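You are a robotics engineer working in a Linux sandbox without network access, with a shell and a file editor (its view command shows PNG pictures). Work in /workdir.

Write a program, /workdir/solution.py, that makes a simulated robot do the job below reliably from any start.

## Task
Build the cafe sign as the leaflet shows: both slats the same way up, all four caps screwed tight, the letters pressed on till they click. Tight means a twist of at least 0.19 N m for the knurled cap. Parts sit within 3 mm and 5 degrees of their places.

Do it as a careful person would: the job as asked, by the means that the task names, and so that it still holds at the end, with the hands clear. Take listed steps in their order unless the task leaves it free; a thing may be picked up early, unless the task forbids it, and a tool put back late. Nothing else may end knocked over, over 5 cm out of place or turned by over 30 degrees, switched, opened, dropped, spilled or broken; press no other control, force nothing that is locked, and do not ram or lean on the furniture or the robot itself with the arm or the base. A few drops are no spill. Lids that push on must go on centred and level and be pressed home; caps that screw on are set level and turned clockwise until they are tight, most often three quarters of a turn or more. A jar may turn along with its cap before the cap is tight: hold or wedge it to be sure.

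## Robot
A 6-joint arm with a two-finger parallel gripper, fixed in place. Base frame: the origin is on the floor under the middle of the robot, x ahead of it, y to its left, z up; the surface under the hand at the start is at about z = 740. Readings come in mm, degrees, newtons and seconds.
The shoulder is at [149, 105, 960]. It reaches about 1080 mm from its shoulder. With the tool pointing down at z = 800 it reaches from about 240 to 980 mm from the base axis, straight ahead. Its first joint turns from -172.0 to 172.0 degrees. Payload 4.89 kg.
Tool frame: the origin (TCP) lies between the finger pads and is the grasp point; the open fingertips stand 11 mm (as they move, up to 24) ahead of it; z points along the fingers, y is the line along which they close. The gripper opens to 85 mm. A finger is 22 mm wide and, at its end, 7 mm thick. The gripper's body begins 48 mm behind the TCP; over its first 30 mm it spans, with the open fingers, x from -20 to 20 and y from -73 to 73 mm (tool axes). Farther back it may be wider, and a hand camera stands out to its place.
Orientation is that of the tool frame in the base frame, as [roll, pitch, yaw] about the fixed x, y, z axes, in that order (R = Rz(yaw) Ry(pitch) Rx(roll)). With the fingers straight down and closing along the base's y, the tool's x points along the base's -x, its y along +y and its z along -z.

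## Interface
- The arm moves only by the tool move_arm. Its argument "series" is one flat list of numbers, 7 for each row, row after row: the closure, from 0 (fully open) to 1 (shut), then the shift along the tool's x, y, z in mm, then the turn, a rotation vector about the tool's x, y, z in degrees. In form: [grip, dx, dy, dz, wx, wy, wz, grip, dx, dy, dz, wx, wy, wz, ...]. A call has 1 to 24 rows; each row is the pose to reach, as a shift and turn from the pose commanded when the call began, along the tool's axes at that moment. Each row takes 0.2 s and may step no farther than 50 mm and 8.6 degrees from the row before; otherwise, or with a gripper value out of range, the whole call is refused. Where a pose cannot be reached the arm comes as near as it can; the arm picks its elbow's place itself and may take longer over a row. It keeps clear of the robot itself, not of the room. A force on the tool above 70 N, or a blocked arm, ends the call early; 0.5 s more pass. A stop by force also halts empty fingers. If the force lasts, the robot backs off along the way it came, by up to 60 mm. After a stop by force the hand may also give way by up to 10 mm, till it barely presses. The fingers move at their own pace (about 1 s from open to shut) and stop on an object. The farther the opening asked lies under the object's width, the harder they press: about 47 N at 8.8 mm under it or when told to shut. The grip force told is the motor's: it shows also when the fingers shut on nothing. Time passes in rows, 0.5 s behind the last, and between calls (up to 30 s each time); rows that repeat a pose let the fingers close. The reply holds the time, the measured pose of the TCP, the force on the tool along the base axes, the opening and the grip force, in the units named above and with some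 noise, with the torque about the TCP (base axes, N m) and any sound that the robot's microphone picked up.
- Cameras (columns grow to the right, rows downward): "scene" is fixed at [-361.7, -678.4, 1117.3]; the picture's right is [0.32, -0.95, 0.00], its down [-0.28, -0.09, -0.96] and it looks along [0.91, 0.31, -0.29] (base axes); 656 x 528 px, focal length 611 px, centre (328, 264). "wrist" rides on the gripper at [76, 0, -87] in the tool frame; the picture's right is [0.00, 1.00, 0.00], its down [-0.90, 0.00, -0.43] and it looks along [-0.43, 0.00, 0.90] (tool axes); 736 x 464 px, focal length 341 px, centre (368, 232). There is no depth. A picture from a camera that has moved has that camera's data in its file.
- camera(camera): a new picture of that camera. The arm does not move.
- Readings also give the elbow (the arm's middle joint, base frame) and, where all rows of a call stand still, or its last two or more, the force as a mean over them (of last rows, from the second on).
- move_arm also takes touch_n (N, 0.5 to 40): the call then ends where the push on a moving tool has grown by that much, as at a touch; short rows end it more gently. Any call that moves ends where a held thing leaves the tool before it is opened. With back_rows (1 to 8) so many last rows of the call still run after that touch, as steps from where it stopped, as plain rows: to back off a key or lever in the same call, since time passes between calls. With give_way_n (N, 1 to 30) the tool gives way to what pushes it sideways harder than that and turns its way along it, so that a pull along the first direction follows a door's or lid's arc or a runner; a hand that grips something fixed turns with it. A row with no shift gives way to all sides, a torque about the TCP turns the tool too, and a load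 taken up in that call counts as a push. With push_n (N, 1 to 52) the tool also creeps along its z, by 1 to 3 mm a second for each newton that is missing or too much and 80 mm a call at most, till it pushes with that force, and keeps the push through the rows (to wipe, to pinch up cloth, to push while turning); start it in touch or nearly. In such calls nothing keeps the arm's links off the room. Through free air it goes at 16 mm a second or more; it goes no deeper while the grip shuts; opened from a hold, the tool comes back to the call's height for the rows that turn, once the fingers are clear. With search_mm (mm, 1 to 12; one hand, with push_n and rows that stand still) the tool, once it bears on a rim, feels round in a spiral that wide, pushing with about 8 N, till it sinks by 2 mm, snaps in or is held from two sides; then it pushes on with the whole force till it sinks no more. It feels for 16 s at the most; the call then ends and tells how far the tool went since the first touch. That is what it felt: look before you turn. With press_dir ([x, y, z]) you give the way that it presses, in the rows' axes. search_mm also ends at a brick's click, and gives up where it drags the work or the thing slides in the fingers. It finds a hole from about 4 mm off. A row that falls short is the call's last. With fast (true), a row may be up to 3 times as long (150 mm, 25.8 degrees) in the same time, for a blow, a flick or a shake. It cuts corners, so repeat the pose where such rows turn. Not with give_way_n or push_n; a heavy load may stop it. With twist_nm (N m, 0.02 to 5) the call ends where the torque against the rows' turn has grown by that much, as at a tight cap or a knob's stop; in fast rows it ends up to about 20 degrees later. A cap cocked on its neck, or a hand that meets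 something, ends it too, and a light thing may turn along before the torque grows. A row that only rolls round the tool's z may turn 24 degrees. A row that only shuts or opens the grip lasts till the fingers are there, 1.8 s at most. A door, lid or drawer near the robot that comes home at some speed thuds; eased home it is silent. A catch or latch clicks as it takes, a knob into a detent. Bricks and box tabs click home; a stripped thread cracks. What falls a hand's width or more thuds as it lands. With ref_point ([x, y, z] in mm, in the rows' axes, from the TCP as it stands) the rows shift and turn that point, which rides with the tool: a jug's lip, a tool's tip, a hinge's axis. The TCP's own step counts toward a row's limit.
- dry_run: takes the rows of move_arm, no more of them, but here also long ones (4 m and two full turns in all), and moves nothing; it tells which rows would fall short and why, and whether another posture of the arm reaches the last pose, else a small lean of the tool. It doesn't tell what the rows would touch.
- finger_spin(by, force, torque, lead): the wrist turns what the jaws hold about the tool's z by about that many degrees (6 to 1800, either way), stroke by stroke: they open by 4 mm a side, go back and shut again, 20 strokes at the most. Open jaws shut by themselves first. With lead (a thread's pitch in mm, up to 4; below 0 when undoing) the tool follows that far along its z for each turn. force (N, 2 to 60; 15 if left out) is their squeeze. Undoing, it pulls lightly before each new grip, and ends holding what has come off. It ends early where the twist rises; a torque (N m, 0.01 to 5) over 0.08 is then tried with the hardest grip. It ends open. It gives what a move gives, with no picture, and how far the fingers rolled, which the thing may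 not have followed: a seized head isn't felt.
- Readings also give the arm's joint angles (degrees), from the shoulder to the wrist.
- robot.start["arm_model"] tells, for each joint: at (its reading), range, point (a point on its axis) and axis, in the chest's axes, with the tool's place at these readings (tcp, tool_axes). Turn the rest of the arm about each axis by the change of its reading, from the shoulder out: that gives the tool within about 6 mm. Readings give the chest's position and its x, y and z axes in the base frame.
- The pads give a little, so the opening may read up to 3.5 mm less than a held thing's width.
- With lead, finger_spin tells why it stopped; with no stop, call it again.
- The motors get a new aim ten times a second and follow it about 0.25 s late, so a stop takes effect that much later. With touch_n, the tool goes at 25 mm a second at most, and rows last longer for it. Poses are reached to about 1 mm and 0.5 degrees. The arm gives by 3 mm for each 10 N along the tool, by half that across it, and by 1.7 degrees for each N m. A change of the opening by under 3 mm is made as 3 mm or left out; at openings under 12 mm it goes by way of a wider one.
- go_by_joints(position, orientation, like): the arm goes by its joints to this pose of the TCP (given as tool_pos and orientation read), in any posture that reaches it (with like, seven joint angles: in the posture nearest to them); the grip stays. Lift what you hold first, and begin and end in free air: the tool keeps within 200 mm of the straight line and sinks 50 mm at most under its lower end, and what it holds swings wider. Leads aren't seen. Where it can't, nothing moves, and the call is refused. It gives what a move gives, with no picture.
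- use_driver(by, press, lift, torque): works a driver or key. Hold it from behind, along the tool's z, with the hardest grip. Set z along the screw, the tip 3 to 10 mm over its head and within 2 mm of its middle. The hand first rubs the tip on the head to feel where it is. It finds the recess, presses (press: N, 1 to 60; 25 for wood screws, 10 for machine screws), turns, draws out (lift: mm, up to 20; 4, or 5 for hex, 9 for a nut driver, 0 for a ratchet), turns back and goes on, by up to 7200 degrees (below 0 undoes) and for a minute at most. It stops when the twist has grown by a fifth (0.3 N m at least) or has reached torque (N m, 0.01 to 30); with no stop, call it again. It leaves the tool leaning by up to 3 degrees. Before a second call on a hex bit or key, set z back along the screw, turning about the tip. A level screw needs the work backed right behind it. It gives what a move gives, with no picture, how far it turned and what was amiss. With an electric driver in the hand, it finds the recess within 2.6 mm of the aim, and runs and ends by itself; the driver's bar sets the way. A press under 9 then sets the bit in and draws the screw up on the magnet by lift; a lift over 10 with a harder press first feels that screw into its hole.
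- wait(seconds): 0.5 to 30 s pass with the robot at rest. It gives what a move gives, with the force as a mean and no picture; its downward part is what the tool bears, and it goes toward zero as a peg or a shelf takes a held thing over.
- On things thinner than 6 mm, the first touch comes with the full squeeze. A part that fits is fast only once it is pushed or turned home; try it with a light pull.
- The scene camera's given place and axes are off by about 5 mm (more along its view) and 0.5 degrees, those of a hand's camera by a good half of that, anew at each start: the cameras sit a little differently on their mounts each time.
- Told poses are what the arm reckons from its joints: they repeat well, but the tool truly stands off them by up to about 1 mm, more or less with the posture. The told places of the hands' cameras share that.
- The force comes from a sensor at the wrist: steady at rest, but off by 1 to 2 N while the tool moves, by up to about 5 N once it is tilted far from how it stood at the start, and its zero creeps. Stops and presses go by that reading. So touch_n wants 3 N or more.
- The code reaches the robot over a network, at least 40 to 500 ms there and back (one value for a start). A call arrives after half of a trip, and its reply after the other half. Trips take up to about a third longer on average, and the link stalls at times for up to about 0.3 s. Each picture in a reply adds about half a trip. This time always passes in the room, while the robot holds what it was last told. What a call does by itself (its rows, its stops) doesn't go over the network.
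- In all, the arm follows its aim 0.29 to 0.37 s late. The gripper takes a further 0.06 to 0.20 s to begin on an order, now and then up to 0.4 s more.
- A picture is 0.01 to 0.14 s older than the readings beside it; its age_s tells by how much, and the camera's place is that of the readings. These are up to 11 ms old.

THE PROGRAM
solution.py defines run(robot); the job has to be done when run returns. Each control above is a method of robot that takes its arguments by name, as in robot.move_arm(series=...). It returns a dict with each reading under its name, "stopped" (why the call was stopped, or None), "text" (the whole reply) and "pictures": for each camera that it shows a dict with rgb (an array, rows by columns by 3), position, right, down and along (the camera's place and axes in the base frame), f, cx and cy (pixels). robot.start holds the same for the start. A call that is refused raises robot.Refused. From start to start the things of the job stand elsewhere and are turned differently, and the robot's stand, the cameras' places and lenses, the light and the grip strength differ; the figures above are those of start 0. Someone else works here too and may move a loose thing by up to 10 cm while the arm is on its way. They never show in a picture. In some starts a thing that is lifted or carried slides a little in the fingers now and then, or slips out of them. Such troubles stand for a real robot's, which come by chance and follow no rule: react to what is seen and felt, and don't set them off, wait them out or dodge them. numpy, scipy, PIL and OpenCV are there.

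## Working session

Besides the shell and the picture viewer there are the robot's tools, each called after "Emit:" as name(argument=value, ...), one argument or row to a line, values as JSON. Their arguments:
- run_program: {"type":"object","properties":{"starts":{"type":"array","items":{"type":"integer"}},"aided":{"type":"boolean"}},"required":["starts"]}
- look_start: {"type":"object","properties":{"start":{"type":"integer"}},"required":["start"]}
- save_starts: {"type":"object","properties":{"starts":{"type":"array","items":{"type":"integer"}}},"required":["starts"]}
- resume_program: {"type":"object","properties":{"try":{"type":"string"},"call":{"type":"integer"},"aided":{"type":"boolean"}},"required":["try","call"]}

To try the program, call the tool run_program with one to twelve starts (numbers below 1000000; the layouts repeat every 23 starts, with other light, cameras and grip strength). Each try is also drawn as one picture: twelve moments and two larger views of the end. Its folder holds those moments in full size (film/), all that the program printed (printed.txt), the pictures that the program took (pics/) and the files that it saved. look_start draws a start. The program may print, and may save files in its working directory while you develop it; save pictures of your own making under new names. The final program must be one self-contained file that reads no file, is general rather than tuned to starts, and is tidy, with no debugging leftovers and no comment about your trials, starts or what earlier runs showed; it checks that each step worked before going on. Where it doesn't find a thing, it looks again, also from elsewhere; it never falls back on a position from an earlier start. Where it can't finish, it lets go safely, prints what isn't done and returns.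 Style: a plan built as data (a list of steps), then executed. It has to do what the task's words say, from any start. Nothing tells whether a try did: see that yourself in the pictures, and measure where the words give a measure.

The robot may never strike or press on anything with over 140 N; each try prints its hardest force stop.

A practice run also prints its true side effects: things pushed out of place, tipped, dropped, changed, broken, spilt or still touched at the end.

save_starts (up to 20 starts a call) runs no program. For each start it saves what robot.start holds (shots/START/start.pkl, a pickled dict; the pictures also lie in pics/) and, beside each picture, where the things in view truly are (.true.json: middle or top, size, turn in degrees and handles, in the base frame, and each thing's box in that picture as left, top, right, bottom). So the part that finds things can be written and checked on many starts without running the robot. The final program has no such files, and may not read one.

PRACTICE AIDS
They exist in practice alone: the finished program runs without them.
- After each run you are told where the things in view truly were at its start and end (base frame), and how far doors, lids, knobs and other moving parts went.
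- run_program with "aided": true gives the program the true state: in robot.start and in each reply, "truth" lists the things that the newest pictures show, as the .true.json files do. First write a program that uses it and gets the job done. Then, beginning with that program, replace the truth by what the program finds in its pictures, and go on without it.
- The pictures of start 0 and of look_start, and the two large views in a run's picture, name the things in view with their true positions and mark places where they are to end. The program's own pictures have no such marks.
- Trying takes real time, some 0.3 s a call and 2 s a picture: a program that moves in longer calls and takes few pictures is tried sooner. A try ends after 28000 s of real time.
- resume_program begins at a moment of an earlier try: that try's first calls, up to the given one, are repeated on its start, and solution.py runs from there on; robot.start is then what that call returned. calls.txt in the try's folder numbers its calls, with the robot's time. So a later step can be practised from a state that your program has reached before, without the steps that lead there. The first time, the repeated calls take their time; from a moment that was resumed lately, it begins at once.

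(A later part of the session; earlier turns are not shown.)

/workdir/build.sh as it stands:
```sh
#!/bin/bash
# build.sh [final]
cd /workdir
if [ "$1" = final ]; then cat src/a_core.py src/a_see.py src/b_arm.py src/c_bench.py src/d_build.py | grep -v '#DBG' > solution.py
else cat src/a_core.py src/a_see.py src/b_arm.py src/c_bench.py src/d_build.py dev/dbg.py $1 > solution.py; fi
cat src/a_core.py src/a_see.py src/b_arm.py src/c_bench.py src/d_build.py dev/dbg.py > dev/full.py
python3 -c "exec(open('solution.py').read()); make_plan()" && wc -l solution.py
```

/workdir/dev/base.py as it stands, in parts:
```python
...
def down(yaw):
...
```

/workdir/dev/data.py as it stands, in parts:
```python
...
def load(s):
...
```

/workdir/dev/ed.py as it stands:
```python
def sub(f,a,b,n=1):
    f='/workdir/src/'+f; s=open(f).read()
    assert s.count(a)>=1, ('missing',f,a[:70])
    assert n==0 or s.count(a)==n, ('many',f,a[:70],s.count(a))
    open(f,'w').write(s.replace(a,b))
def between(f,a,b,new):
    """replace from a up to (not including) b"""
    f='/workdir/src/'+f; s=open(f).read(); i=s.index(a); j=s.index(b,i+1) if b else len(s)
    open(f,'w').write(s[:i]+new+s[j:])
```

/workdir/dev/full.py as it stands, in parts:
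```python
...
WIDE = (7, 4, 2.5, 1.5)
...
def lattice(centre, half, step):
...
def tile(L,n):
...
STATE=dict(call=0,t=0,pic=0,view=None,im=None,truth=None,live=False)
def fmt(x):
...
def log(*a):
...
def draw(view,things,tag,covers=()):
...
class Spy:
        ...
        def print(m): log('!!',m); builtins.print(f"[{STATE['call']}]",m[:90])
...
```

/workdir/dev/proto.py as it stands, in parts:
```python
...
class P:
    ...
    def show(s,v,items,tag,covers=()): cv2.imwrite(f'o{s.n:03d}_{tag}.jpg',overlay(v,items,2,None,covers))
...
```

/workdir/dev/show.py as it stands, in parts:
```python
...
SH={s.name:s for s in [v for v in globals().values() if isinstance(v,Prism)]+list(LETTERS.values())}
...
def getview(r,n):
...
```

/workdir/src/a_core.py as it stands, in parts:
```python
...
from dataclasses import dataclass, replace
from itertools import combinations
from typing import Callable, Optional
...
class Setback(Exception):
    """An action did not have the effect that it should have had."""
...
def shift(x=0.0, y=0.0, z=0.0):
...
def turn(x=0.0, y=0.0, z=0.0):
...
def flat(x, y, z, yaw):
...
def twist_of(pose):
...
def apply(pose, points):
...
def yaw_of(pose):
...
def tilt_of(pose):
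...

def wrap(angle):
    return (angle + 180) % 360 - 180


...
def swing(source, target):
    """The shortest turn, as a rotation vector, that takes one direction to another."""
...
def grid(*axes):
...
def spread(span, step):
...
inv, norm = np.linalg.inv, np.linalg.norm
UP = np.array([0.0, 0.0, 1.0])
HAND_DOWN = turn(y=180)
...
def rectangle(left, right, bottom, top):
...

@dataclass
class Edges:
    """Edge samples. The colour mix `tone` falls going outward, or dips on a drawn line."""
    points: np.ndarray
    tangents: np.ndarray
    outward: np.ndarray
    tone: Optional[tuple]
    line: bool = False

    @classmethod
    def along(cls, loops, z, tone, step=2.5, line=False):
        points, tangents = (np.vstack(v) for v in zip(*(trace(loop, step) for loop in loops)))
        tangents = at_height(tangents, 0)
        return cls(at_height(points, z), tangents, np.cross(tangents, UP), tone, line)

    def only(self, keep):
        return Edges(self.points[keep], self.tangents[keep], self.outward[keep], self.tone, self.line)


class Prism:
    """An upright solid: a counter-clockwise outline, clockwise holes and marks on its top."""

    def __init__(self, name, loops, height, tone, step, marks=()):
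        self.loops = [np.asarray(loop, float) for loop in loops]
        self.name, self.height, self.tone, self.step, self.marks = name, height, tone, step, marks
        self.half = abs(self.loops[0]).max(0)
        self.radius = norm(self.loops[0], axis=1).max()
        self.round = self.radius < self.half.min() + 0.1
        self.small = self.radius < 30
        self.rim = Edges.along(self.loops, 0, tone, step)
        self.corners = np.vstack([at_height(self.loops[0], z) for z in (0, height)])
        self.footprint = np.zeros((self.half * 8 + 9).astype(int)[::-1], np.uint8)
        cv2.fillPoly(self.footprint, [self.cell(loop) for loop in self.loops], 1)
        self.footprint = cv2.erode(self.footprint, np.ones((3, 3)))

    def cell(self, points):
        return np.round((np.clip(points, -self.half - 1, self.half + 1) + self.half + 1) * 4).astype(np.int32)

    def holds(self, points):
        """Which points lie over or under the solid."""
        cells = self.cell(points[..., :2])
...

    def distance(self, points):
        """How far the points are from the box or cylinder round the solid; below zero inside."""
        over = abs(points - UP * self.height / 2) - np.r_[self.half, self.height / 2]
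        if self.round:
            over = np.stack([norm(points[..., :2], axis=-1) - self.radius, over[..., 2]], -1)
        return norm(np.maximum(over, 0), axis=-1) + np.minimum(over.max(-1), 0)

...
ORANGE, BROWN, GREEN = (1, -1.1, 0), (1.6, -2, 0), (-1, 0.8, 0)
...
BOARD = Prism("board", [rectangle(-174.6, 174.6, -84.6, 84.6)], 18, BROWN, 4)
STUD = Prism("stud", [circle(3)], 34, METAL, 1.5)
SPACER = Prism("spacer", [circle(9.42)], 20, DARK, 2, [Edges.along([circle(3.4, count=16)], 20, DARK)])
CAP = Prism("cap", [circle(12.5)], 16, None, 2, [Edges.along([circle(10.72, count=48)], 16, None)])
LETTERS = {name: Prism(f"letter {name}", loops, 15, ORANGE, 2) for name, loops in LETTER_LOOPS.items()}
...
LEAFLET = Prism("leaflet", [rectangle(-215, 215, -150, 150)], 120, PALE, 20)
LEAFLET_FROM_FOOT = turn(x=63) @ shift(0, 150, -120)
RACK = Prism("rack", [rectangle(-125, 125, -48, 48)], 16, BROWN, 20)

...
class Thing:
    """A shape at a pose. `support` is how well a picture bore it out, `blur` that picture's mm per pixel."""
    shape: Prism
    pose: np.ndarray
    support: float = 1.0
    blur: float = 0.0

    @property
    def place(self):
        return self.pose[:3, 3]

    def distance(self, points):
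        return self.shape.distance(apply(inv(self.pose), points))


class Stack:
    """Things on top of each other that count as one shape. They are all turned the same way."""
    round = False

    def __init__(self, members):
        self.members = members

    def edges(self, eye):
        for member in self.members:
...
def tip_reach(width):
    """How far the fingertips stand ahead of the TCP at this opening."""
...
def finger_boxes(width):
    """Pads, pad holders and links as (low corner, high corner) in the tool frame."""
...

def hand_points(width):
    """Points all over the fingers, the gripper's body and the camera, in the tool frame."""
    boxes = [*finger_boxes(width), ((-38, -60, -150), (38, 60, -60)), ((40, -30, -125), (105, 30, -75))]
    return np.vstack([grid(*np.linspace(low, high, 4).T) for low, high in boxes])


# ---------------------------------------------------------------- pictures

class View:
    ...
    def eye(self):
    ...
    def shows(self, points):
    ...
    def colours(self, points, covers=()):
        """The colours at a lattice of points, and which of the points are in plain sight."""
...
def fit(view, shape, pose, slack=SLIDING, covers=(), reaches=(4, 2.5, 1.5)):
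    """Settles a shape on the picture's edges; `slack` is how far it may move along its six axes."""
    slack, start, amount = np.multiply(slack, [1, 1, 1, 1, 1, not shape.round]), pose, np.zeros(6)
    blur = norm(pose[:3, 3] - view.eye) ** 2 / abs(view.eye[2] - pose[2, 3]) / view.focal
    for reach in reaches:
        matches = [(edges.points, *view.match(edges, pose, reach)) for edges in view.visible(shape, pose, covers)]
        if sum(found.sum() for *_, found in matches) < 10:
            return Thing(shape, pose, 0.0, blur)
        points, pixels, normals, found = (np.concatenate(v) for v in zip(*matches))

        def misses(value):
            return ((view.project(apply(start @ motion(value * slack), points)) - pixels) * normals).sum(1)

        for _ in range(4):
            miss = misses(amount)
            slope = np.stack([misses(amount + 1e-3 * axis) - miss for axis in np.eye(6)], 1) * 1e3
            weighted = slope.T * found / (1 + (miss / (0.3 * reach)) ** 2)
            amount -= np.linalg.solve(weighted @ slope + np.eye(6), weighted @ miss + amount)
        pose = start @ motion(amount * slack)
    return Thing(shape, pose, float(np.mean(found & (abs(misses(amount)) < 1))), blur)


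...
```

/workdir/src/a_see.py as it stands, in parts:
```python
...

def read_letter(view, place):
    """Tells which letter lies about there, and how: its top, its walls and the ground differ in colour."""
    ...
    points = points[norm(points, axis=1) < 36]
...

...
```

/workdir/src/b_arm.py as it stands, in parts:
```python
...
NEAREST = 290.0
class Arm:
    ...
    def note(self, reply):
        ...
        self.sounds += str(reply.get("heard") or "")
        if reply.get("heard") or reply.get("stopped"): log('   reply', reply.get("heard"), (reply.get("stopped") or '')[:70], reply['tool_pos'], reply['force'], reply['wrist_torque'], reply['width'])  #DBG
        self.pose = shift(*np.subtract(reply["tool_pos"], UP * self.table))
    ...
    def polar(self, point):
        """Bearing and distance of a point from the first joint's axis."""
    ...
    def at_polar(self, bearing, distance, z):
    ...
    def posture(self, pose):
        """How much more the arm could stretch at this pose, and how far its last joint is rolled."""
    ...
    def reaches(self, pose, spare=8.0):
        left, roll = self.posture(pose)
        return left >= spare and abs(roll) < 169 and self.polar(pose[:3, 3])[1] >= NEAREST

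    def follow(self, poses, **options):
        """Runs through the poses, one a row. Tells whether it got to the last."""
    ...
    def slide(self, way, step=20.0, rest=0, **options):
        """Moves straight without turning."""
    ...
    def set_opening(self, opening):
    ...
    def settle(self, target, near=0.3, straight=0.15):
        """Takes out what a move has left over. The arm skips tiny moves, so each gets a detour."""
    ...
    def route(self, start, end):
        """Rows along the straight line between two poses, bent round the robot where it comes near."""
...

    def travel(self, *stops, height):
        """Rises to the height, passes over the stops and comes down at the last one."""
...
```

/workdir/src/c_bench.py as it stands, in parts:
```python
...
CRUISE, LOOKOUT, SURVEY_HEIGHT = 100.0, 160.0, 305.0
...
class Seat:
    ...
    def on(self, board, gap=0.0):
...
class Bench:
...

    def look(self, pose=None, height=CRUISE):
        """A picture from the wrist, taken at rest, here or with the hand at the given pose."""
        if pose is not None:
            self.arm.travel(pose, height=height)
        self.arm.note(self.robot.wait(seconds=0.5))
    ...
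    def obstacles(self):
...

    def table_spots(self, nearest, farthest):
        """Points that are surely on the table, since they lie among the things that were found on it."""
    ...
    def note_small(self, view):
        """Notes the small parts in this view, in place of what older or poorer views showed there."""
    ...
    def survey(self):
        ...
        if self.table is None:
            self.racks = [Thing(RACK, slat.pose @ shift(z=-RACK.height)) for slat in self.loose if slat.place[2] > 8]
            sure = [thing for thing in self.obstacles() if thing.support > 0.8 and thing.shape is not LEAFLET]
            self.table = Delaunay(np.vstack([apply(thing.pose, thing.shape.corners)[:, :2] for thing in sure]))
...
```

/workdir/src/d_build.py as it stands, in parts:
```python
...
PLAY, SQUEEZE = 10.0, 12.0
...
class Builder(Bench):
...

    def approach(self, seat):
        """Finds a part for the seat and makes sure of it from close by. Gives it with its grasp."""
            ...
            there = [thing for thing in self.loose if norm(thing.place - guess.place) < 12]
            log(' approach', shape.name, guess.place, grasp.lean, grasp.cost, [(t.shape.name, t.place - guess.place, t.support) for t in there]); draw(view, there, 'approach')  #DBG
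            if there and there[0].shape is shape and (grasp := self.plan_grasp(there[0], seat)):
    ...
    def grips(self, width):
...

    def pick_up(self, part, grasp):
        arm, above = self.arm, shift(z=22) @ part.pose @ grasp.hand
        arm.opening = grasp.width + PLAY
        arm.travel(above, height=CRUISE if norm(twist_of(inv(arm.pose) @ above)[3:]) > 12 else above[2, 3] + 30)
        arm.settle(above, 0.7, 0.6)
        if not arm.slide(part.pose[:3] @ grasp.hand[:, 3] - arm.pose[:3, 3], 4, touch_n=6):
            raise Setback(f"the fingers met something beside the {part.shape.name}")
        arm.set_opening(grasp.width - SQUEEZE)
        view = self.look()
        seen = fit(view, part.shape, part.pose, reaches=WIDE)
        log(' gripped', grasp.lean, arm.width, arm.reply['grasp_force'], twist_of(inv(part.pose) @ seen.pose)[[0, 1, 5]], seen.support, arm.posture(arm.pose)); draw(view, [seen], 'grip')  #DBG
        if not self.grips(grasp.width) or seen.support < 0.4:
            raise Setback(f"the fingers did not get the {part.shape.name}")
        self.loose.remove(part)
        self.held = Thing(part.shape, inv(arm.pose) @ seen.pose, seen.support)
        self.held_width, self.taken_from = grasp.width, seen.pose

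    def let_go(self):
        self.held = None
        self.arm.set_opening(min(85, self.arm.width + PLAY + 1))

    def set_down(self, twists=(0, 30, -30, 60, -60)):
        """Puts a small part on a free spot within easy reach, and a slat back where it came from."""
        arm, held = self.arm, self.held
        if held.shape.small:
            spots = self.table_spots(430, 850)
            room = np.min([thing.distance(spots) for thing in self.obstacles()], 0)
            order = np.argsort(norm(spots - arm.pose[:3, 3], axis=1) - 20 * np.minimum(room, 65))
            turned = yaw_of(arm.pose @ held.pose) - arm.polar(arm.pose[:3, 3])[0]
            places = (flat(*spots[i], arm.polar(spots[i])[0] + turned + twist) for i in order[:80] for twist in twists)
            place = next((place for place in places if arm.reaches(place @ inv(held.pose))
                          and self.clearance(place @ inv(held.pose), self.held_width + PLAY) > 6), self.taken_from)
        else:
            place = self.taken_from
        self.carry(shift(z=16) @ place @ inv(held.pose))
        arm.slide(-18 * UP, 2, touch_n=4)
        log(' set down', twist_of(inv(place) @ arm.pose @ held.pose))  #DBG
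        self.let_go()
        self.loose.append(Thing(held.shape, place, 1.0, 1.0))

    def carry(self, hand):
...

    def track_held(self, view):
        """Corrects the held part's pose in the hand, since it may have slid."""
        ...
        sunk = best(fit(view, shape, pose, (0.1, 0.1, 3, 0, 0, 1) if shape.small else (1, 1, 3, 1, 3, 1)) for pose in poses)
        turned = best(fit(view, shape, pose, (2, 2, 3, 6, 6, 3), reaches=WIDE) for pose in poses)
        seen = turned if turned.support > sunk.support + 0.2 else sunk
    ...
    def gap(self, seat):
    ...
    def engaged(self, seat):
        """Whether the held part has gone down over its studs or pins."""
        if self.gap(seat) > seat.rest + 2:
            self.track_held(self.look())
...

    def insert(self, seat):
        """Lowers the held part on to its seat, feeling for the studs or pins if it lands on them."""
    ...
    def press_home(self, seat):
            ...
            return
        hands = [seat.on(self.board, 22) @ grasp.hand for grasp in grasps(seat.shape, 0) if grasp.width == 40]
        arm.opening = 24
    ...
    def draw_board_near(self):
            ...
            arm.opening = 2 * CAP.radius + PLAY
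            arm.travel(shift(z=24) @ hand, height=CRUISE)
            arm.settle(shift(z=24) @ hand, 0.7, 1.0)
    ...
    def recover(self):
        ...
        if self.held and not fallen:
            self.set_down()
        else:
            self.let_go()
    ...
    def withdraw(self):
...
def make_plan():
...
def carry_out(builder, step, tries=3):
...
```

View /workdir/dev/a.jpg

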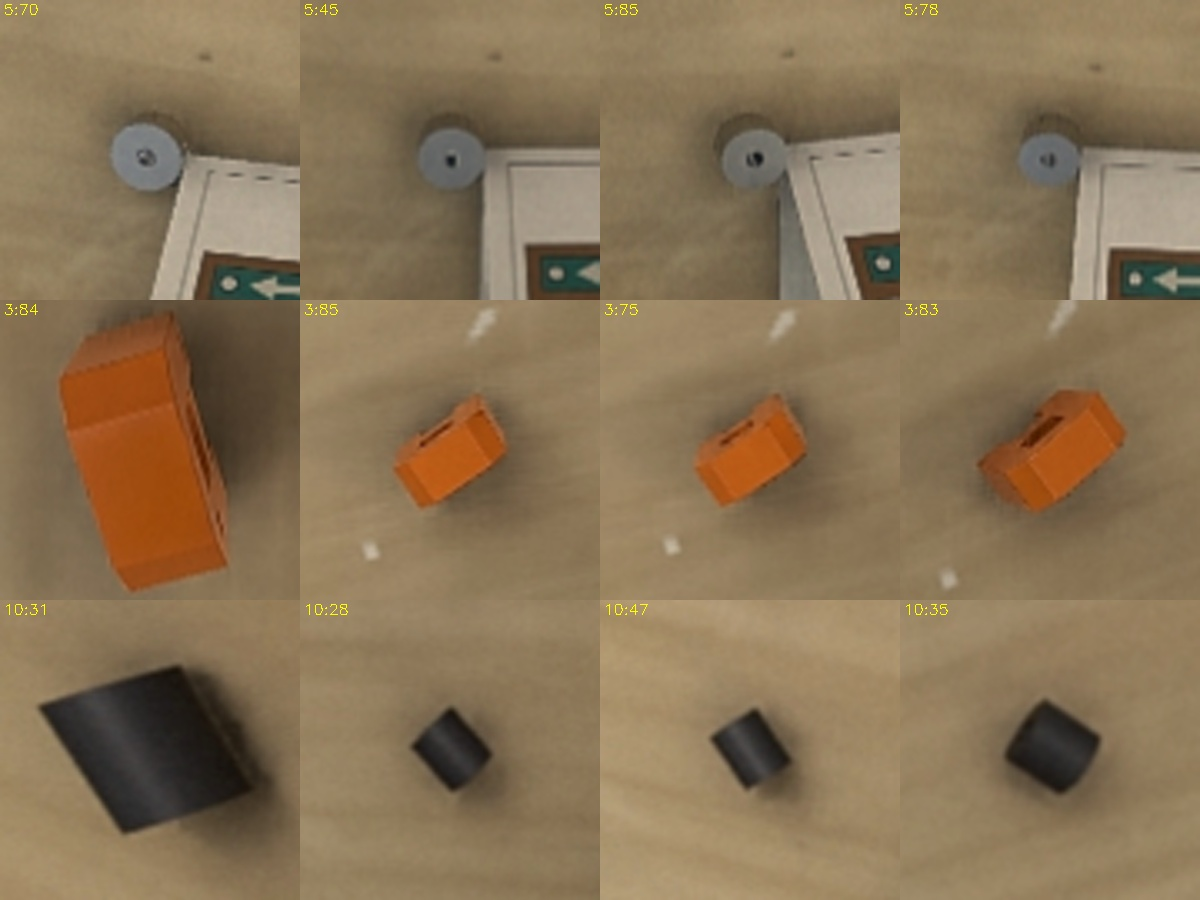

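```bash
cd /workdir; cat dev/data.py; cat > /tmp/t.py <<'EOF'
import sys; sys.argv=['x']; exec(open('dev/show.py').read())
L=[]
for r in ('3','5','6','10','11','15'):
    d=getview(r,17).d; S=[p for n,p in d['things'] if 'slat' in n]
    c=(S[0][:3,3]+S[1][:3,3])/2; yaw=(yaw_of(S[0])+yaw_of(S[1]))/2; F=flat(c[0],c[1],3,yaw)
    V=[getview(r,n) for n in range(1,8)]
    for v in V: v.pose=v.told@d['camera']
    P=apply(F,lattice(0,200,1)); v=max(V,key=lambda v:v.shows(P[::10,::10]).mean()-norm(v.eye-c)/2000)
    im=np.clip(v.colours(P)[0],0,255).astype('u1').transpose(1,0,2)[::-1,:,::-1].copy()
    for k in range(0,401,50): cv2.line(im,(k,195),(k,205),(0,255,255)); cv2.line(im,(195,k),(205,k),(0,255,255))
    cv2.putText(im,f'{r} yaw{yaw:.0f}',(3,14),0,.5,(0,255,255),1); L.append(im); print(r,c,yaw,apply(inv(F),v.eye))
cv2.imwrite('dev/a.jpg',tile(L,3))
EOF
python3 /tmp/t.py; python3 -c "
import json,glob
f=glob.glob('/workdir/shots/0/**/*scene*.true.json',recursive=True)[0]; t=json.load(open(f)); t=t if isinstance(t,list) else list(t.values())[0]; print([x for x in t if 'leaf' in str(x) or 'a letter' in str(x)])"
```

```text
import pickle,glob,time,sys
np.set_printoptions(suppress=True,precision=2,linewidth=200)
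FILES={int(f.split('start')[1].split('/')[0]):f for f in sorted(glob.glob('runs/*/data.pkl'))}
def load(s):
    d=pickle.load(open(FILES[s],'rb'))
    for v in d['views']: v['pic']['rgb']=cv2.imdecode(v['pic']['png'],1)
    return d
def nominal(v):
    p=v['pic']; R=np.c_[p['right'],p['down'],p['along']]
    return shift(*R.T@v['tool'][:3,:3]@[76.4,0,-87.4])
def kind(n): return 'spacer' if 'spacer' in n else 'cap' if 'knurled' in n else n.split()[1].upper() if 'raised' in n else 'teal slat' if 'teal' in n else 'white slat' if 'white' in n else 'board' if 'backboard' in n else 'leaflet' if 'leaflet' in n else n
def truths(T): return [(kind(t['name']),flat(*t['centre'][:2],t['foot_top_z'][0]-740,t['yaw'])) for t in T]
3 [704.43 403.47  16.  ] 2.9649480517965294 [-409.91  -95.14  383.24]
5 [715.07 504.62  16.  ] -1.9211872323832346 [-174.12  -37.51  389.89]
6 [650.8  559.08  16.  ] 1.1136659058794098 [-192.09  -13.19  393.26]
10 [241.12 796.92  16.  ] 43.445904998146744 [-159.55  -26.47  391.97]
11 [397.84 849.2   16.  ] 45.93861346261262 [-240.03  -55.25  388.63]
15 [212.07 864.93  16.  ] 41.81233891350753 [-188.85  -90.64  383.84]Traceback (most recent call last):
  File "<string>", line 3, in <module>
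    f=glob.glob('/workdir/shots/0/**/*scene*.true.json',recursive=True)[0]; t=json.load(open(f)); t=t if isinstance(t,list) else list(t.values())[0]; print([x for x in t if 'leaf' in str(x) or 'a letter' in str(x)])
                                                                                                                                                                        ^
TypeError: 'float' object is not iterable
```

View /workdir/dev/a.jpg

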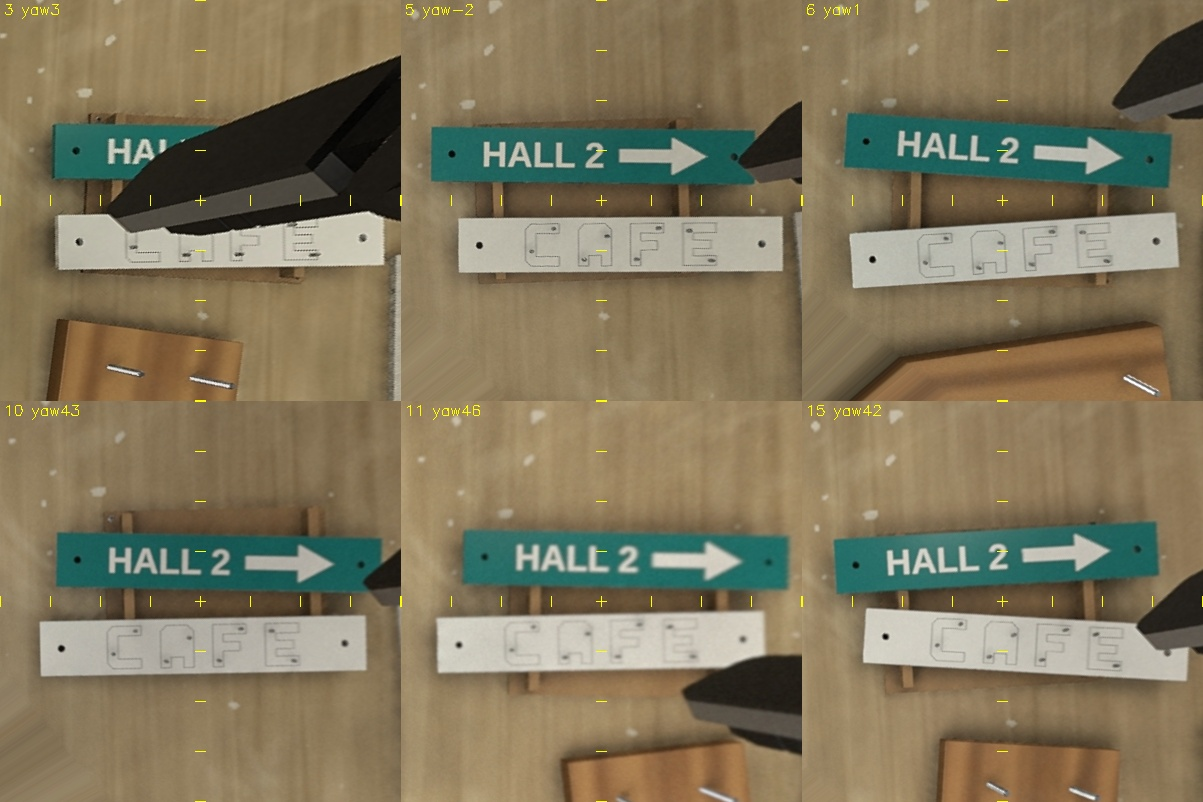

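```bash
cd /workdir; cat > /tmp/e.py <<'EOF'
exec(open('/workdir/dev/ed.py').read())
# ---- core
sub('a_core.py','RACK = Prism("rack", [rectangle(-125, 125, -48, 48)], 16, BROWN, 20)','RACK = Prism("rack", [rectangle(-130, 130, -55, 55)], 16, BROWN, 20)')
sub('a_core.py','''    def distance(self, points):
        return self.shape.distance(apply(inv(self.pose), points))
''','''    @property
    def middle(self):
        return apply(self.pose, UP * self.shape.height / 2)

    @property
    def standing(self):
        """Whether it is the right way up on the table itself."""
        return tilt_of(self.pose) < 1 and abs(self.place[2]) < 0.5

    def distance(self, points):
        return self.shape.distance(apply(inv(self.pose), points))
''')
between('a_core.py','def hand_points','# ----','''@lru_cache
def hand_points(width):
    """Points all over the fingers, the gripper's body, the camera and the wrist, in the tool frame."""
    boxes = [*finger_boxes(width), ((-38, -60, -150), (38, 60, -60)), ((40, -30, -125), (105, 30, -75)),
             ((-55, -55, -310), (55, 55, -180))]
    return np.vstack([grid(*np.linspace(low, high, 4).T) for low, high in boxes])


''')
sub('a_core.py','from itertools import combinations','from functools import lru_cache\nfrom itertools import combinations, islice')
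sub('a_core.py','''        self.members = members
''','''        self.members = members
        self.height = max(member.place[2] + member.shape.height for member in members)
''')
sub('a_core.py','''    for reach in reaches:
        matches''','''    leeway = max(1.0, 0.7 * view.focal / abs(view.eye[2] - pose[2, 3] - shape.height))
    for reach in np.add(reaches, leeway - 1):
        matches''')
sub('a_core.py','(abs(misses(amount)) < 1)','(abs(misses(amount)) < leeway)')
# ---- arm
sub('b_arm.py','''        left, roll = self.posture(pose)
        return left >= spare and abs(roll) < 169 and self.polar(pose[:3, 3])[1] >= NEAREST
''','''        """Whether the arm gets there. Fingers that point far back at the robot would bring the forearm low."""
        (left, roll), (bearing, distance) = self.posture(pose), self.polar(pose[:3, 3])
        outward = turn(z=bearing)[:3, 0] @ pose[:3, 2]
        return left >= spare and abs(roll) < 169 and distance >= NEAREST and outward > 0.8 * pose[2, 2]
''')
between('b_arm.py','    def travel',None,'''    def path(self, stops, height):
        """Rows that rise to the height, pass over the stops and come down at the last one."""
        raised = [shift(z=max(0, height - pose[2, 3])) @ pose for pose in (self.pose, *stops)]
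        poses = [self.pose, *raised, stops[-1]]
        rows = [row for a, b in zip(poses, poses[1:]) if not np.allclose(a, b) for row in self.route(a, b)]
        return rows + poses[-1:] * 2
''')
# ---- bench
sub('c_bench.py','''    def look(self, pose''','''    def travel(self, *stops, height=CRUISE):
        """Moves the hand over the stops to the last one, by a detour if the leaflet stands in the way."""
        arm, points = self.arm, hand_points(85)[::3]
        height = max(height, CRUISE + max(lean_of(pose) for pose in (arm.pose, *stops)) - 30)
        for inward in (0, 60, 120, 180, 240):
            via = [shift(*turn(z=arm.polar(pose[:3, 3])[0])[:3, 0] * -inward) @ pose for pose in (arm.pose, *stops)]
            rows = arm.path([*via, stops[-1]], height)
            room = [min((thing.distance(apply(row, points)).min() for thing in self.leaflet), default=99)
                    for row in (arm.pose, *rows)]
            if min(room) >= min(20, room[0] - 2, room[-1] - 2):
                break
        if inward: log(' detour', inward, min(room), room[0], room[-1])  #DBG
        if not arm.follow(rows):
            raise Setback(f"the arm was stopped on its way ({arm.reply['stopped']})")

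    def look(self, pose''')
sub('c_bench.py','self.arm.travel(','self.travel(',0)
sub('a_core.py','''def wrap(angle):''','''def lean_of(hand):
    return 180 - tilt_of(hand)


def wrap(angle):''')
sub('c_bench.py','''    def table_spots''','''    def clearances(self, hand, opening, part=None):
        """How near the hand at this pose comes to the table and to each thing but the part."""
        points = apply(hand, hand_points(opening))
        others = [thing for thing in self.obstacles() if thing is not part and not (
            thing.shape is RACK and part and thing.distance(part.place) < 20)]
        return np.array([5 * points[:, 2].min(), *(thing.distance(points).min() for thing in others)])

    def circle_round(self, place):
        """Close views of a place from as many sides as the arm gets to."""
        arm, poses = self.arm, []
        arm.opening = 85
        for heading in arm.polar(place)[0] + spread(135, 15):
            hands = (flat(*place[:2], CRUISE + place[2] / 2, heading) @ shift(-back) @ HAND_DOWN for back in (45, 100, 155, 210))
            poses += islice((hand for hand in hands if arm.reaches(hand) and self.clearances(hand, 85).min() > 20), 1)
        picks = np.unique(np.linspace(0, len(poses) - 1, 4).round().astype(int)) if poses else ()
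        return [self.look(poses[i]) for i in picks]

    def table_spots''')
# ---- build
between('d_build.py','@dataclass\nclass Grasp','    def approach','''@dataclass
class Grasp:
    """The hand's pose in the frame of a part, the part's width there, and its side that is to end up on top.

    A direct grasp lets the part go on to its seat; after any other it is set down and taken anew.
    """
    hand: np.ndarray
    width: float
    up: np.ndarray
    cost: float
    direct: bool = False


def pinches(shape):
    """Where a shape can be pinched: a frame closing along its y, the width, how low the tips may go, a cost."""
    middle = shape.height / 2
    if not shape.small:
        return [(flat(x, 0, middle, yaw), 52, floor, 3 * abs(x) + 40 * (floor + 11))
                for x, yaw, floor in grid(spread(40, 20), [0, 180], [-11, -5, 1])]
    if shape.round:
        across = [(flat(0, 0, middle, yaw), 2 * shape.radius, 3, 0) for yaw in range(0, 360, 10)]
    else:
        across = [(flat(-7 if shape is LETTERS["F"] else 0, 0, middle, yaw), 40, 3, 0) for yaw in (0, 180)]
        across += [(flat(0, y, middle, yaw), 32, 3, 150)
                   for y, yaw in grid([12] if shape is LETTERS["F"] else [12, -12], [90, -90])]
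    solid = 0 if shape.round or shape is LETTERS["A"] else -7
    return across + [(shift(solid, 0, middle) @ turn(x=side), shape.height, 3, 200) for side in (90, -90)]


def turns_left(shape, up):
    """How many quarter turns a part with this side on top is from upright. An F stands on its stem's side only."""
    if abs(up[2]) > 0.5:
        return 0 if up[2] > 0 else np.inf
    return 1 if shape.small and (shape is not LETTERS["F"] or up[0] > 0.5) else np.inf


def grasps(part):
    """The ways to take a part so that the hand stays above ground both here and where it is set down."""
    shape, top = part.shape, part.pose[2, :3]
    for pinch, width, floor, cost in pinches(shape):
        ups = [up for up in (*pinch[:3, [0, 2]].T, *-pinch[:3, [0, 2]].T) if turns_left(shape, up) < 2]
        reach, points = tip_reach(width), hand_points(width)
        for angle in np.arange(0, 360, 7.5):
            aimed = pinch @ turn(y=angle) @ shift(z=max(8, shape.height / 2 - floor) - reach)
            for up in ups if aimed[:3, 2] @ top < -0.49 else ():
                hand, leans = aimed, np.degrees(np.arccos(np.clip(-np.array([top, up]) @ aimed[:3, 2], -1, 1)))
                for way in (top, up) if shape.small else (up,):
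                    lack = (shape.corners @ way).min() + floor - (apply(hand, points) @ way).min()
                    hand = shift(*way * max(0, lack)) @ hand
                x, y, z = apply(inv(hand), pinch[:3, 3])
                if leans[1] < 61 and abs(x) < 9 and abs(y) < 2 and z < reach + 2:
                    yield Grasp(hand, width, up, cost + 4 * leans.sum() + 1000 * turns_left(shape, up))


class Builder(Bench):
    """The actions that the plan is made of. Each raises Setback unless it has seen or felt its result."""

    def strain(self, hand, width, part=None):
        """How awkward it is to bring the open hand down to this pose; infinite if it can't be done."""
        if not all(self.arm.reaches(shift(z=z) @ hand) for z in (0, 90)):
            return np.inf
        room = self.clearances(hand, width + PLAY, part)
        if room.min() < 0.5:
            return np.inf
        return abs(self.arm.posture(hand)[1]) / 2 + 3 * (np.maximum(10 - room, 0) ** 2).sum()

    def plan_grasp(self, part, seat):
        """The best grasp of a part that is meant for this seat, or None."""
        arm, chosen = self.arm, None
        for grasp in sorted(grasps(part), key=lambda grasp: grasp.cost):
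            if chosen and grasp.cost > chosen.cost:
                break
            there, shape = seat.on(self.board) @ grasp.hand, part.shape
            grasp.direct = (shape.round or arm.reaches(there)) and (not shape.small or part.standing and lean_of(there) < 1)
            grasp.cost += self.strain(part.pose @ grasp.hand, grasp.width, part)
            grasp.cost += abs(arm.posture(there)[1]) / 4 * (not shape.round) if grasp.direct else 600
            if grasp.cost < (chosen.cost if chosen else np.inf):
                chosen = grasp
        return chosen

''')
sub('d_build.py','grasp.lean, grasp.cost, [','lean_of(guess.pose @ grasp.hand), grasp.cost, [')
between('d_build.py','    def pick_up','    def track_held','''    def pick_up(self, part, grasp):
        arm, hand = self.arm, part.pose @ grasp.hand
        above = shift(z=apply(part.pose, part.shape.corners)[:, 2].max() + 6 - apply(hand, hand_points(grasp.width))[:, 2].min()) @ hand
        arm.opening = grasp.width + PLAY
        self.travel(above)
        arm.settle(above, 0.7, 0.7)
        if not arm.slide(hand[:3, 3] - arm.pose[:3, 3], 4, touch_n=6):
            if arm.pose[2, 3] > hand[2, 3] + 3:
                raise Setback(f"the fingers met something beside the {part.shape.name}")
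        arm.set_opening(grasp.width - SQUEEZE)
        view = self.look()
        seen = fit(view, part.shape, part.pose, reaches=WIDE) if grasp.direct else Thing(part.shape, arm.pose @ inv(grasp.hand))
        log(' gripped', lean_of(hand), arm.width, arm.reply['grasp_force'], twist_of(inv(part.pose) @ seen.pose)[[0, 1, 5]], seen.support, arm.posture(arm.pose)); draw(view, [seen], 'grip')  #DBG
        if not self.grips(grasp.width) or seen.support < 0.35:
            raise Setback(f"the fingers did not get the {part.shape.name}")
        self.loose.remove(part)
        self.held = Thing(part.shape, inv(arm.pose) @ seen.pose, seen.support)
        self.grasp, self.taken_from = grasp, seen.pose

    def let_go(self):
        self.held = None
        self.arm.set_opening(min(85, self.arm.width + PLAY + 1))

    def free_place(self, seat):
        """A pose on the table for the held part, clear of all else, from which it is easy to take it again."""
        arm, shape = self.arm, self.held.shape
        stance = turn(*swing(self.grasp.up, UP)) @ shift(z=-shape.height / 2)
        stance = shift(z=-apply(stance, shape.corners)[:, 2].min()) @ stance
        spots = self.table_spots(430, 830)
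        room = np.min([thing.distance(spots) for thing in self.obstacles()], 0)
        for spot in spots[np.argsort(norm(spots - arm.pose[:3, 3], axis=1) - 20 * np.minimum(room, 70))[:120:4]]:
            choices = []
            for yaw in range(0, 360, 30):
                part = Thing(shape, flat(*spot, yaw) @ stance)
                strain = self.strain(part.pose @ self.grasp.hand, self.grasp.width)
                if strain < 150 and (grasp := self.plan_grasp(part, seat)) and grasp.up[2] > 0.5:
                    choices.append((strain + grasp.cost, part.pose))
            if choices:
                return min(choices, key=lambda choice: choice[0])[1]
        return self.taken_from

    def set_down(self, seat):
        """Puts a small part on a free spot within easy reach, and a slat back where it came from."""
        arm, held = self.arm, self.held
        place = self.free_place(seat) if held.shape.small else self.taken_from
        self.carry(shift(z=16) @ place @ inv(held.pose))
        arm.slide(-19 * UP, 2, touch_n=4)
        log(' set down', twist_of(inv(place) @ arm.pose @ held.pose), place[:3, 3], lean_of(arm.pose))  #DBG
        self.let_go()
        self.loose.append(Thing(held.shape, place, 1.0, 1.0))

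    def carry(self, hand):
        """Takes the held part to where the hand has this pose. A slat is turned well clear of the leaflet."""
        arm, stops = self.arm, [hand]
        if not self.held.shape.small and norm(twist_of(inv(arm.pose) @ hand)[3:]) > 15:
            bearing, distance = arm.polar(self.board[:3, 3])
            place = arm.at_polar(bearing, min(distance, max(600, distance - 90)), CRUISE)
            stops = [shift(*place - pose[:3, 3]) @ pose for pose in (arm.pose, hand)] + stops
        self.travel(*stops)

    def fetch(self, seat):
        """Takes a part for the seat. One that can't go there as it lies is first put down better."""
        self.seat = seat
        for _ in range(7):
            part, grasp = self.approach(seat)
            self.pick_up(part, grasp)
            if grasp.direct:
                return
            self.set_down(seat)
        raise Setback(f"the {seat.shape.name} can't be held the way that its seat needs")

''')
sub('d_build.py','self.held_width','self.grasp.width',0)
sub('d_build.py','            self.set_down()\n','            self.set_down(self.seat)\n')
sub('d_build.py','(2, 2, 3, 6, 6, 3), reaches=WIDE)','(0.1, 0.1, 3, 6, 6, 3), reaches=WIDE)')
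sub('d_build.py','for grasp in grasps(seat.shape, 0) if grasp.width == 40]','for grasp in grasps(Thing(seat.shape, np.eye(4))) if grasp.cost < 1]')
sub('d_build.py','arm.travel(shift(z=24) @ hand, height=CRUISE)','self.travel(shift(z=24) @ hand)')
sub('d_build.py','self.arm.travel(','self.travel(')
between('d_build.py','        if self.gap(seat) > seat.rest + 2:','    def insert','''        enough = min(seat.rest + 3, (seat.rest + seat.perch) / 2)
        if self.gap(seat) > enough:
            self.track_held(self.look())
        log(' gap', self.gap(seat), self.arm.reply['force'], self.arm.reply['wrist_torque'])  #DBG
        return self.gap(seat) <= enough

''')
EOF
python3 /tmp/e.py
cat > dev/collect.py <<'EOF'


def kind(n): return 'spacer' if 'spacer' in n else 'cap' if 'knurled' in n else 'letter '+n.split()[1].upper() if 'raised' in n else n
def run(robot):
    robot=Spy(robot); b=Builder(robot); plan=make_plan(); arm=b.arm
    rng=np.random.default_rng(int(robot.start['pictures']['wrist']['rgb'].sum()))
    full=robot.start['tool_pos'][1]>100
    for st in plan[:10 if full else 3]:
        if not carry_out(b,st): break
    seats={st.arguments[0].shape:st.arguments[0] for st in plan if st.arguments}
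    parts=[t for t in b.loose if t.shape.small]; rng.shuffle(parts)
    for part in parts[:10]:
        try:
            shape=part.shape
            G=[g for g in grasps(part) if g.up[2]>.5 and 44<lean_of(g.hand)<46]; S=[b.strain(part.pose@g.hand,g.width,part) for g in G]
            if not G or min(S)>500: continue
            b.note_small(b.look(arm.above(part.place,140)))
            part=min((t for t in b.loose if t.shape is shape),key=lambda t:norm(t.place-part.place))
            b.pick_up(part,G[int(np.argmin(S))])
            u=rng.random(); spots=b.table_spots(450,750)
            if u<(.7 if full else .3): spot=apply(b.board,[rng.uniform(-170,170),rng.uniform(-95,95),0])
            elif u<.4: spot=b.racks[0].place*[1,1,0]+rng.uniform(-50,50,3)*[1,1,0]
            else: spot=spots[rng.integers(len(spots))]
            be,di=arm.polar(spot); spot=arm.at_polar(be,min(di,740),0)
            hand=flat(*spot[:2],rng.uniform(100,115),be+rng.uniform(-30,30))@turn(y=rng.uniform(10,35))@HAND_DOWN
            b.travel(hand); b.held=None; arm.opening=85
            arm.follow([arm.pose]*3); arm.note(robot.wait(seconds=2))
            b.look(arm.above(spot,SURVEY_HEIGHT)); first=STATE['pic']
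            T=[np.array(t['centre'])-[0,0,740] for t in STATE['truth'] if kind(t['name'])==shape.name]
            T=[c for c in T if all(norm(o.middle-c)>10 for o in b.obstacles() if o.shape is shape)]
            if not T: log('LOST',shape.name); continue
            c=min(T,key=lambda c:norm(c-spot)); b.circle_round(c+rng.uniform(-8,8,3))
            log('CASE',shape.name.replace(' ','_'),first,STATE['pic'],*c,*spot[:2])
            b.loose.append(Thing(shape,shift(*c-UP*shape.height/2),1,0))
        except (Setback,robot.Refused) as e:
            log('!!',e); b.let_go(); arm.slide(max(0.0, CRUISE - arm.pose[2, 3]) * UP)
    b.withdraw()
EOF
./build.sh dev/collect.py
cat > dev/fake.py <<'EOF'
import sys; sys.argv=['x']; exec(open('dev/show.py').read())
import time
class R0:
    class Refused(Exception): pass
    def __init__(s,n): s.start=pickle.load(open(f'shots/{n%23}/start.pkl','rb'))
def bench(r,n):
    b=Builder(R0(int(r.split('start')[-1]))); d=getview(r,n).d; b.board=d['board']; b.camera=d['camera']; b.gain=d['gain']; T=[Thing(SH[k],p) for k,p in d['things']]
    b.leaflet=[t for t in T if t.shape is LEAFLET]; b.racks=[t for t in T if t.shape is RACK]
    seats=list({st.arguments[0]:0 for st in make_plan() if st.arguments})
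    b.fitted=[s for s in seats if any(t.shape is s.shape and np.allclose(t.pose,s.on(b.board)) for t in T)]
    b.loose=[t for t in T if t.shape not in (LEAFLET,RACK,BOARD,STUD) and not any(np.allclose(t.pose,s.on(b.board)) for s in b.fitted)]
    T0=[Thing(SH[k],p) for k,p in getview(r,12).d['things']]
    b.table=Delaunay(np.vstack([apply(t.pose,t.shape.corners)[:,:2] for t in T0 if t.shape is not LEAFLET])); b.arm.pose=d['tool']; b.seats={s.shape:s for s in seats}
    return b
EOF
cat > /tmp/t.py <<'EOF'
exec(open('dev/fake.py').read())
b=bench('3',17); print(b.arm.hand_length,b.arm.wrist_offset,b.arm.side_offset)
for shape,R in [(SPACER,turn()),(SPACER,turn(y=90)),(CAP,turn(y=180)),(CAP,turn(y=90)),(LETTERS['A'],turn(x=90)),(LETTERS['F'],turn(y=180)),(LETTERS['F'],turn(y=-90)),(LETTERS['F'],turn(x=-90)),(LETTERS['F'],turn(x=90)@turn(z=-43)),(LETTERS['E'],turn())]:
  for yaw in (0,100,200):
    P=flat(680,-120,0,yaw)@R; P=shift(z=-apply(P,shape.corners)[:,2].min())@P; part=Thing(shape,P); t=time.time(); g=b.plan_grasp(part,b.seats[shape]); t1=time.time()
    if g is None: print(shape.name,None); continue
    b.held=Thing(shape,inv(g.hand)); b.grasp=g; b.arm.pose=P@g.hand; b.taken_from=P; pl=b.free_place(b.seats[shape])
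    print(shape.name,twist_of(R)[3:].round(),yaw,fmt([g.width,g.up,g.cost,g.direct,lean_of(P@g.hand),b.arm.posture(P@g.hand)[1],lean_of(pl@g.hand),b.arm.posture(pl@g.hand)[1],pl[:3,3].round()]).replace('.00',''),f'{t1-t:.2f} {time.time()-t1:.1f}')
for t in b.loose:
    g=b.plan_grasp(t,b.seats[t.shape]); print(t.shape.name,round(lean_of(t.pose@g.hand)),round(g.cost),g.direct,g.hand[:3,3].round(1),end=' | ')
EOF
python3 /tmp/t.py
```

```text
1533 solution.py
242.05630000000002 99.99814000000005 133.97409
spacer [0. 0. 0.] 0 [18.84 [0 0 1] 1.91 True 0 3.19 0 8.62 [639 -163 0]] 0.20 2.2
spacer [0. 0. 0.] 100 [18.84 [0 0 1] 1.91 True 0 3.19 0 -1.38 [639 -163 0]] 0.19 2.2
spacer [0. 0. 0.] 200 [18.84 [0 0 1] 1.91 True 0 3.19 0 -11.38 [639 -163 0]] 0.20 2.4
spacer [ 0. 90.  0.] 0 [18.84 [0 0 1] 1047.59 False 30 -163.53 60 47.69 [759 -143 0]] 0.10 0.8
spacer [ 0. 90.  0.] 100 [18.84 [0 0 1] 1130.08 False 30 -66.39 60 -52.28 [639 -163 0]] 0.14 0.8
spacer [ 0. 90.  0.] 200 [18.84 [0 0 1] 985.27 False 30 50.54 60 -52.28 [639 -163 0]] 0.10 0.8
cap [  0. 180.   0.] 0 [25 [-0.64 -0.77 -0] 1967.45 False 45 -14.91 45 20.12 [631 -162 12]] 0.46 0.3
cap [  0. 180.   0.] 100 [25 [0.87 -0.50 -0] 1967.45 False 45 -14.91 45 31.92 [631 -163 12]] 0.45 0.4
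cap [  0. 180.   0.] 200 [25 [0.34 0.94 -0] 1967.45 False 45 -14.91 45 44.76 [631 -165 12]] 0.49 0.3
cap [ 0. 90.  0.] 0 [25 [0 0 1] 1044.12 False 31.47 -156.45 60 -25.82 [759 -143 0]] 0.11 0.6
cap [ 0. 90.  0.] 100 [25 [0 0 1] 1049.90 False 31.47 -65.97 60 -33.18 [639 -163 0]] 0.12 0.8
cap [ 0. 90.  0.] 200 [25 [0 0 1] 985.26 False 30 50.52 60 -52.75 [639 -163 0]] 0.11 0.8
letter A [90.  0.  0.] 0 [32 [0 0 1] 1125.05 False 60 -30.09 30 -1.57 [639 -163 0]] 0.04 0.3
letter A [90.  0.  0.] 100 [32 [0 0 1] 1237.93 False 37.50 -158.70 52.50 54.36 [759 -143 0]] 0.06 0.2
letter A [90.  0.  0.] 200 [32 [0 0 1] 1156.70 False 37.50 -54.61 52.50 -59.31 [639 -163 0]] 0.05 0.2
letter F None
letter F None
letter F None
letter F [ -0. -90.  -0.] 0 [40 [1 0 0] 1746.58 False 0 23.46 0 23.46 [680 -120 16]] 0.14 43.0
letter F [ -0. -90.  -0.] 100 [40 [1 -0 -0] 1628.12 False 0 -56.23 0 -56.23 [680 -120 16]] 0.15 45.1
letter F [ -0. -90.  -0.] 200 [15 [1 0 0] 1823.64 False 0 -47.29 0 -47.29 [680 -120 16]] 0.17 43.9
letter F [-90.  -0.  -0.] 0 [15 [1 0 0] 2267.68 False 30 -163.66 30 -163.66 [680 -120 20]] 0.02 16.7
letter F [-90.  -0.  -0.] 100 [15 [1 0 0] 2192.23 False 30 -64.46 30 -64.46 [680 -120 20]] 0.03 18.9
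letter F [-90.  -0.  -0.] 200 [15 [1 0 0] 2184.67 False 45 49.33 45 49.33 [680 -120 20]] 0.03 32.2
letter F None
letter F None
letter F None
letter E [0. 0. 0.] 0 [40 [0 0 1] 161.01 True 0 23.19 0 -1.38 [639 -163 0]] 0.06 0.4
letter E [0. 0. 0.] 100 [40 [0 0 1] 52.47 True 0 -56.81 0 -1.38 [639 -163 0]] 0.03 0.4
letter E [0. 0. 0.] 200 [32 [0 0 1] 174.54 True 0 -46.01 0 87.45 [639 -163 0]] 0.06 0.4
teal slat 0 647 True [-0.   0.  21.6] | white slat 0 643 True [-0.   0.  21.6] | spacer 0 1 True [-0.   0.  27.3] | spacer 0 1 True [-0.   0.  27.3] | cap 0 1 True [-0.   0.  26.9] | cap 0 2 True [-0.   0.  26.9] | cap 0 2 True [-0.   0.  26.9] | letter F 0 48 True [-7.  -0.  25.4] | letter A 0 52 True [ 0.  -0.  25.4] | spacer 0 2 True [-0.   0.  27.3] | cap 0 1 True [-0.   0.  26.9] | letter E 0 50 True [-0.   0.  25.4] | letter C 0 37 True [ 0.  -0.  25.4] | spacer 0 0 True [-0.   0.  27.3] | 
```

```bash
cd /workdir; cat > /tmp/e.py <<'EOF'
exec(open('/workdir/dev/ed.py').read())
sub('a_core.py','rectangle(-130, 130, -55, 55)','rectangle(-130, 130, -98, 98)')
sub('a_core.py','((40, -30, -125), (105, 30, -75))','((40, -35, -130), (112, 35, -68))')
sub('c_bench.py','''            self.racks = [Thing(RACK, slat.pose @ shift(z=-RACK.height)) for slat in self.loose if slat.place[2] > 8]
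''','''            self.racks = racks_under([slat for slat in self.loose if slat.place[2] > 8])
''')
sub('a_see.py','def read_letter','''def racks_under(slats):
    """The rack that these raised slats lie on, if there are any."""
    if not slats:
        return []
    yaws = np.array([yaw_of(slat.pose) for slat in slats])
    x, y, _ = np.mean([slat.place for slat in slats], 0)
    return [Thing(RACK, flat(x, y, 0, yaws[0] + np.mean(wrap(2 * (yaws - yaws[0]))) / 2))]


def read_letter''')
sub('d_build.py','''abs(x) < 9 and abs(y) < 2 and z < reach + 2:
                    yield Grasp(hand, width, up, cost + 4 * leans.sum() + 1000 * turns_left(shape, up))''','''abs(x) < 10 and abs(y) < 2 and z < reach + 6:
                    effort = 4 * leans.sum() + 10 * max(0, z - reach) + 1000 * turns_left(shape, up)
                    yield Grasp(hand, width, up, cost + effort)''')
EOF
python3 /tmp/e.py; ./build.sh dev/collect.py; sed -i 's/b.racks=\[t for t in T if t.shape is RACK\]/b.racks=racks_under([t for t in T if t.shape is RACK])/' dev/fake.py; python3 /tmp/t.py | grep -E 'F|cap .*180|slat' | cut -c1-250
```

```text
1543 solution.py
spacer [ 0. 90.  0.] 0 [18.84 [0 0 1] 1052.25 False 30 -163.53 60 47.69 [759 -143 0]] 0.10 0.8
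spacer [ 0. 90.  0.] 100 [18.84 [0 0 1] 1079.17 False 31.47 -65.98 60 -33.01 [639 -163 0]] 0.13 0.8
spacer [ 0. 90.  0.] 200 [18.84 [0 0 1] 989.93 False 30 50.54 60 -52.28 [639 -163 0]] 0.11 0.9
cap [  0. 180.   0.] 0 [25 [-0.34 -0.94 -0] 1972.20 False 52.50 -23.33 37.50 45.24 [631 -165 12]] 0.52 1.0
cap [  0. 180.   0.] 100 [25 [0.98 -0.17 -0] 1972.13 False 52.50 -23.33 37.50 20.97 [631 -162 12]] 0.46 0.9
cap [  0. 180.   0.] 200 [25 [0 1 -0] 1972.11 False 52.50 -23.33 37.50 108.68 [635 -170 12]] 0.53 1.2
cap [ 0. 90.  0.] 0 [25 [0 0 1] 1059 False 31.47 -156.45 60 -25.82 [759 -143 0]] 0.12 0.6
cap [ 0. 90.  0.] 100 [25 [0 0 1] 1064.77 False 31.47 -65.97 60 -33.18 [639 -163 0]] 0.14 0.8
cap [ 0. 90.  0.] 200 [25 [0 0 1] 985.26 False 30 50.52 60 -52.75 [639 -163 0]] 0.11 0.8
letter A [90.  0.  0.] 0 [32 [0 0 1] 1125.05 False 60 -30.09 30 -1.57 [639 -163 0]] 0.05 0.3
letter A [90.  0.  0.] 100 [32 [0 0 1] 1237.93 False 37.50 -158.70 52.50 54.36 [759 -143 0]] 0.06 0.2
letter A [90.  0.  0.] 200 [32 [0 0 1] 1156.70 False 37.50 -54.61 52.50 -59.31 [639 -163 0]] 0.05 0.2
letter F [  0. 180.   0.] 0 [40 [1 0 0] 2180.01 False 30 25.71 60 -52.25 [635 -170 16]] 0.02 0.1
letter F [  0. 180.   0.] 100 [40 [1 -0 -0] 2006.21 False 52.50 -29.91 37.50 32.79 [631 -163 16]] 0.02 0.3
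letter F [  0. 180.   0.] 200 [40 [1 0 0] 2262.49 False 30 -147.63 60 -52.25 [635 -170 16]] 0.02 0.1
letter F [ -0. -90.  -0.] 0 [40 [0 0 1] 1129.71 False 30 26.58 60 -53.40 [639 -163 0]] 0.04 0.1
letter F [ -0. -90.  -0.] 100 [40 [0 0 1] 1008.61 False 52.50 -29.16 37.50 32.13 [639 -163 0]] 0.03 0.1
letter F [ -0. -90.  -0.] 200 [15 [1 0 0] 1823.64 False 0 -47.29 0 -1.38 [635 -170 16]] 0.15 0.4
letter F [-90.  -0.  -0.] 0 [32 [0 0 1] 1208.71 False 30 -78.34 60 -53.85 [639 -163 0]] 0.02 0.1
letter F [-90.  -0.  -0.] 100 [32 [0 0 1] 1158.68 False 30 38.43 60 -53.85 [639 -163 0]] 0.02 0.1
letter F [-90.  -0.  -0.] 200 [32 [0 0 1] 1161.58 False 52.50 -22.93 37.50 31.87 [639 -163 0]] 0.02 0.1
letter F None
letter F None
letter F None
teal slat 0 65 True [-0.   0.   9.6] | white slat 0 61 True [-0.   0.   9.6] | spacer 0 1 True [-0.   0.  27.3] | spacer 0 1 True [-0.   0.  27.3] | cap 0 1 True [-0.   0.  26.9] | cap 0 2 True [-0.   0.  26.9] | cap 0 2 True [-0.   0.  26.9] | lette
```

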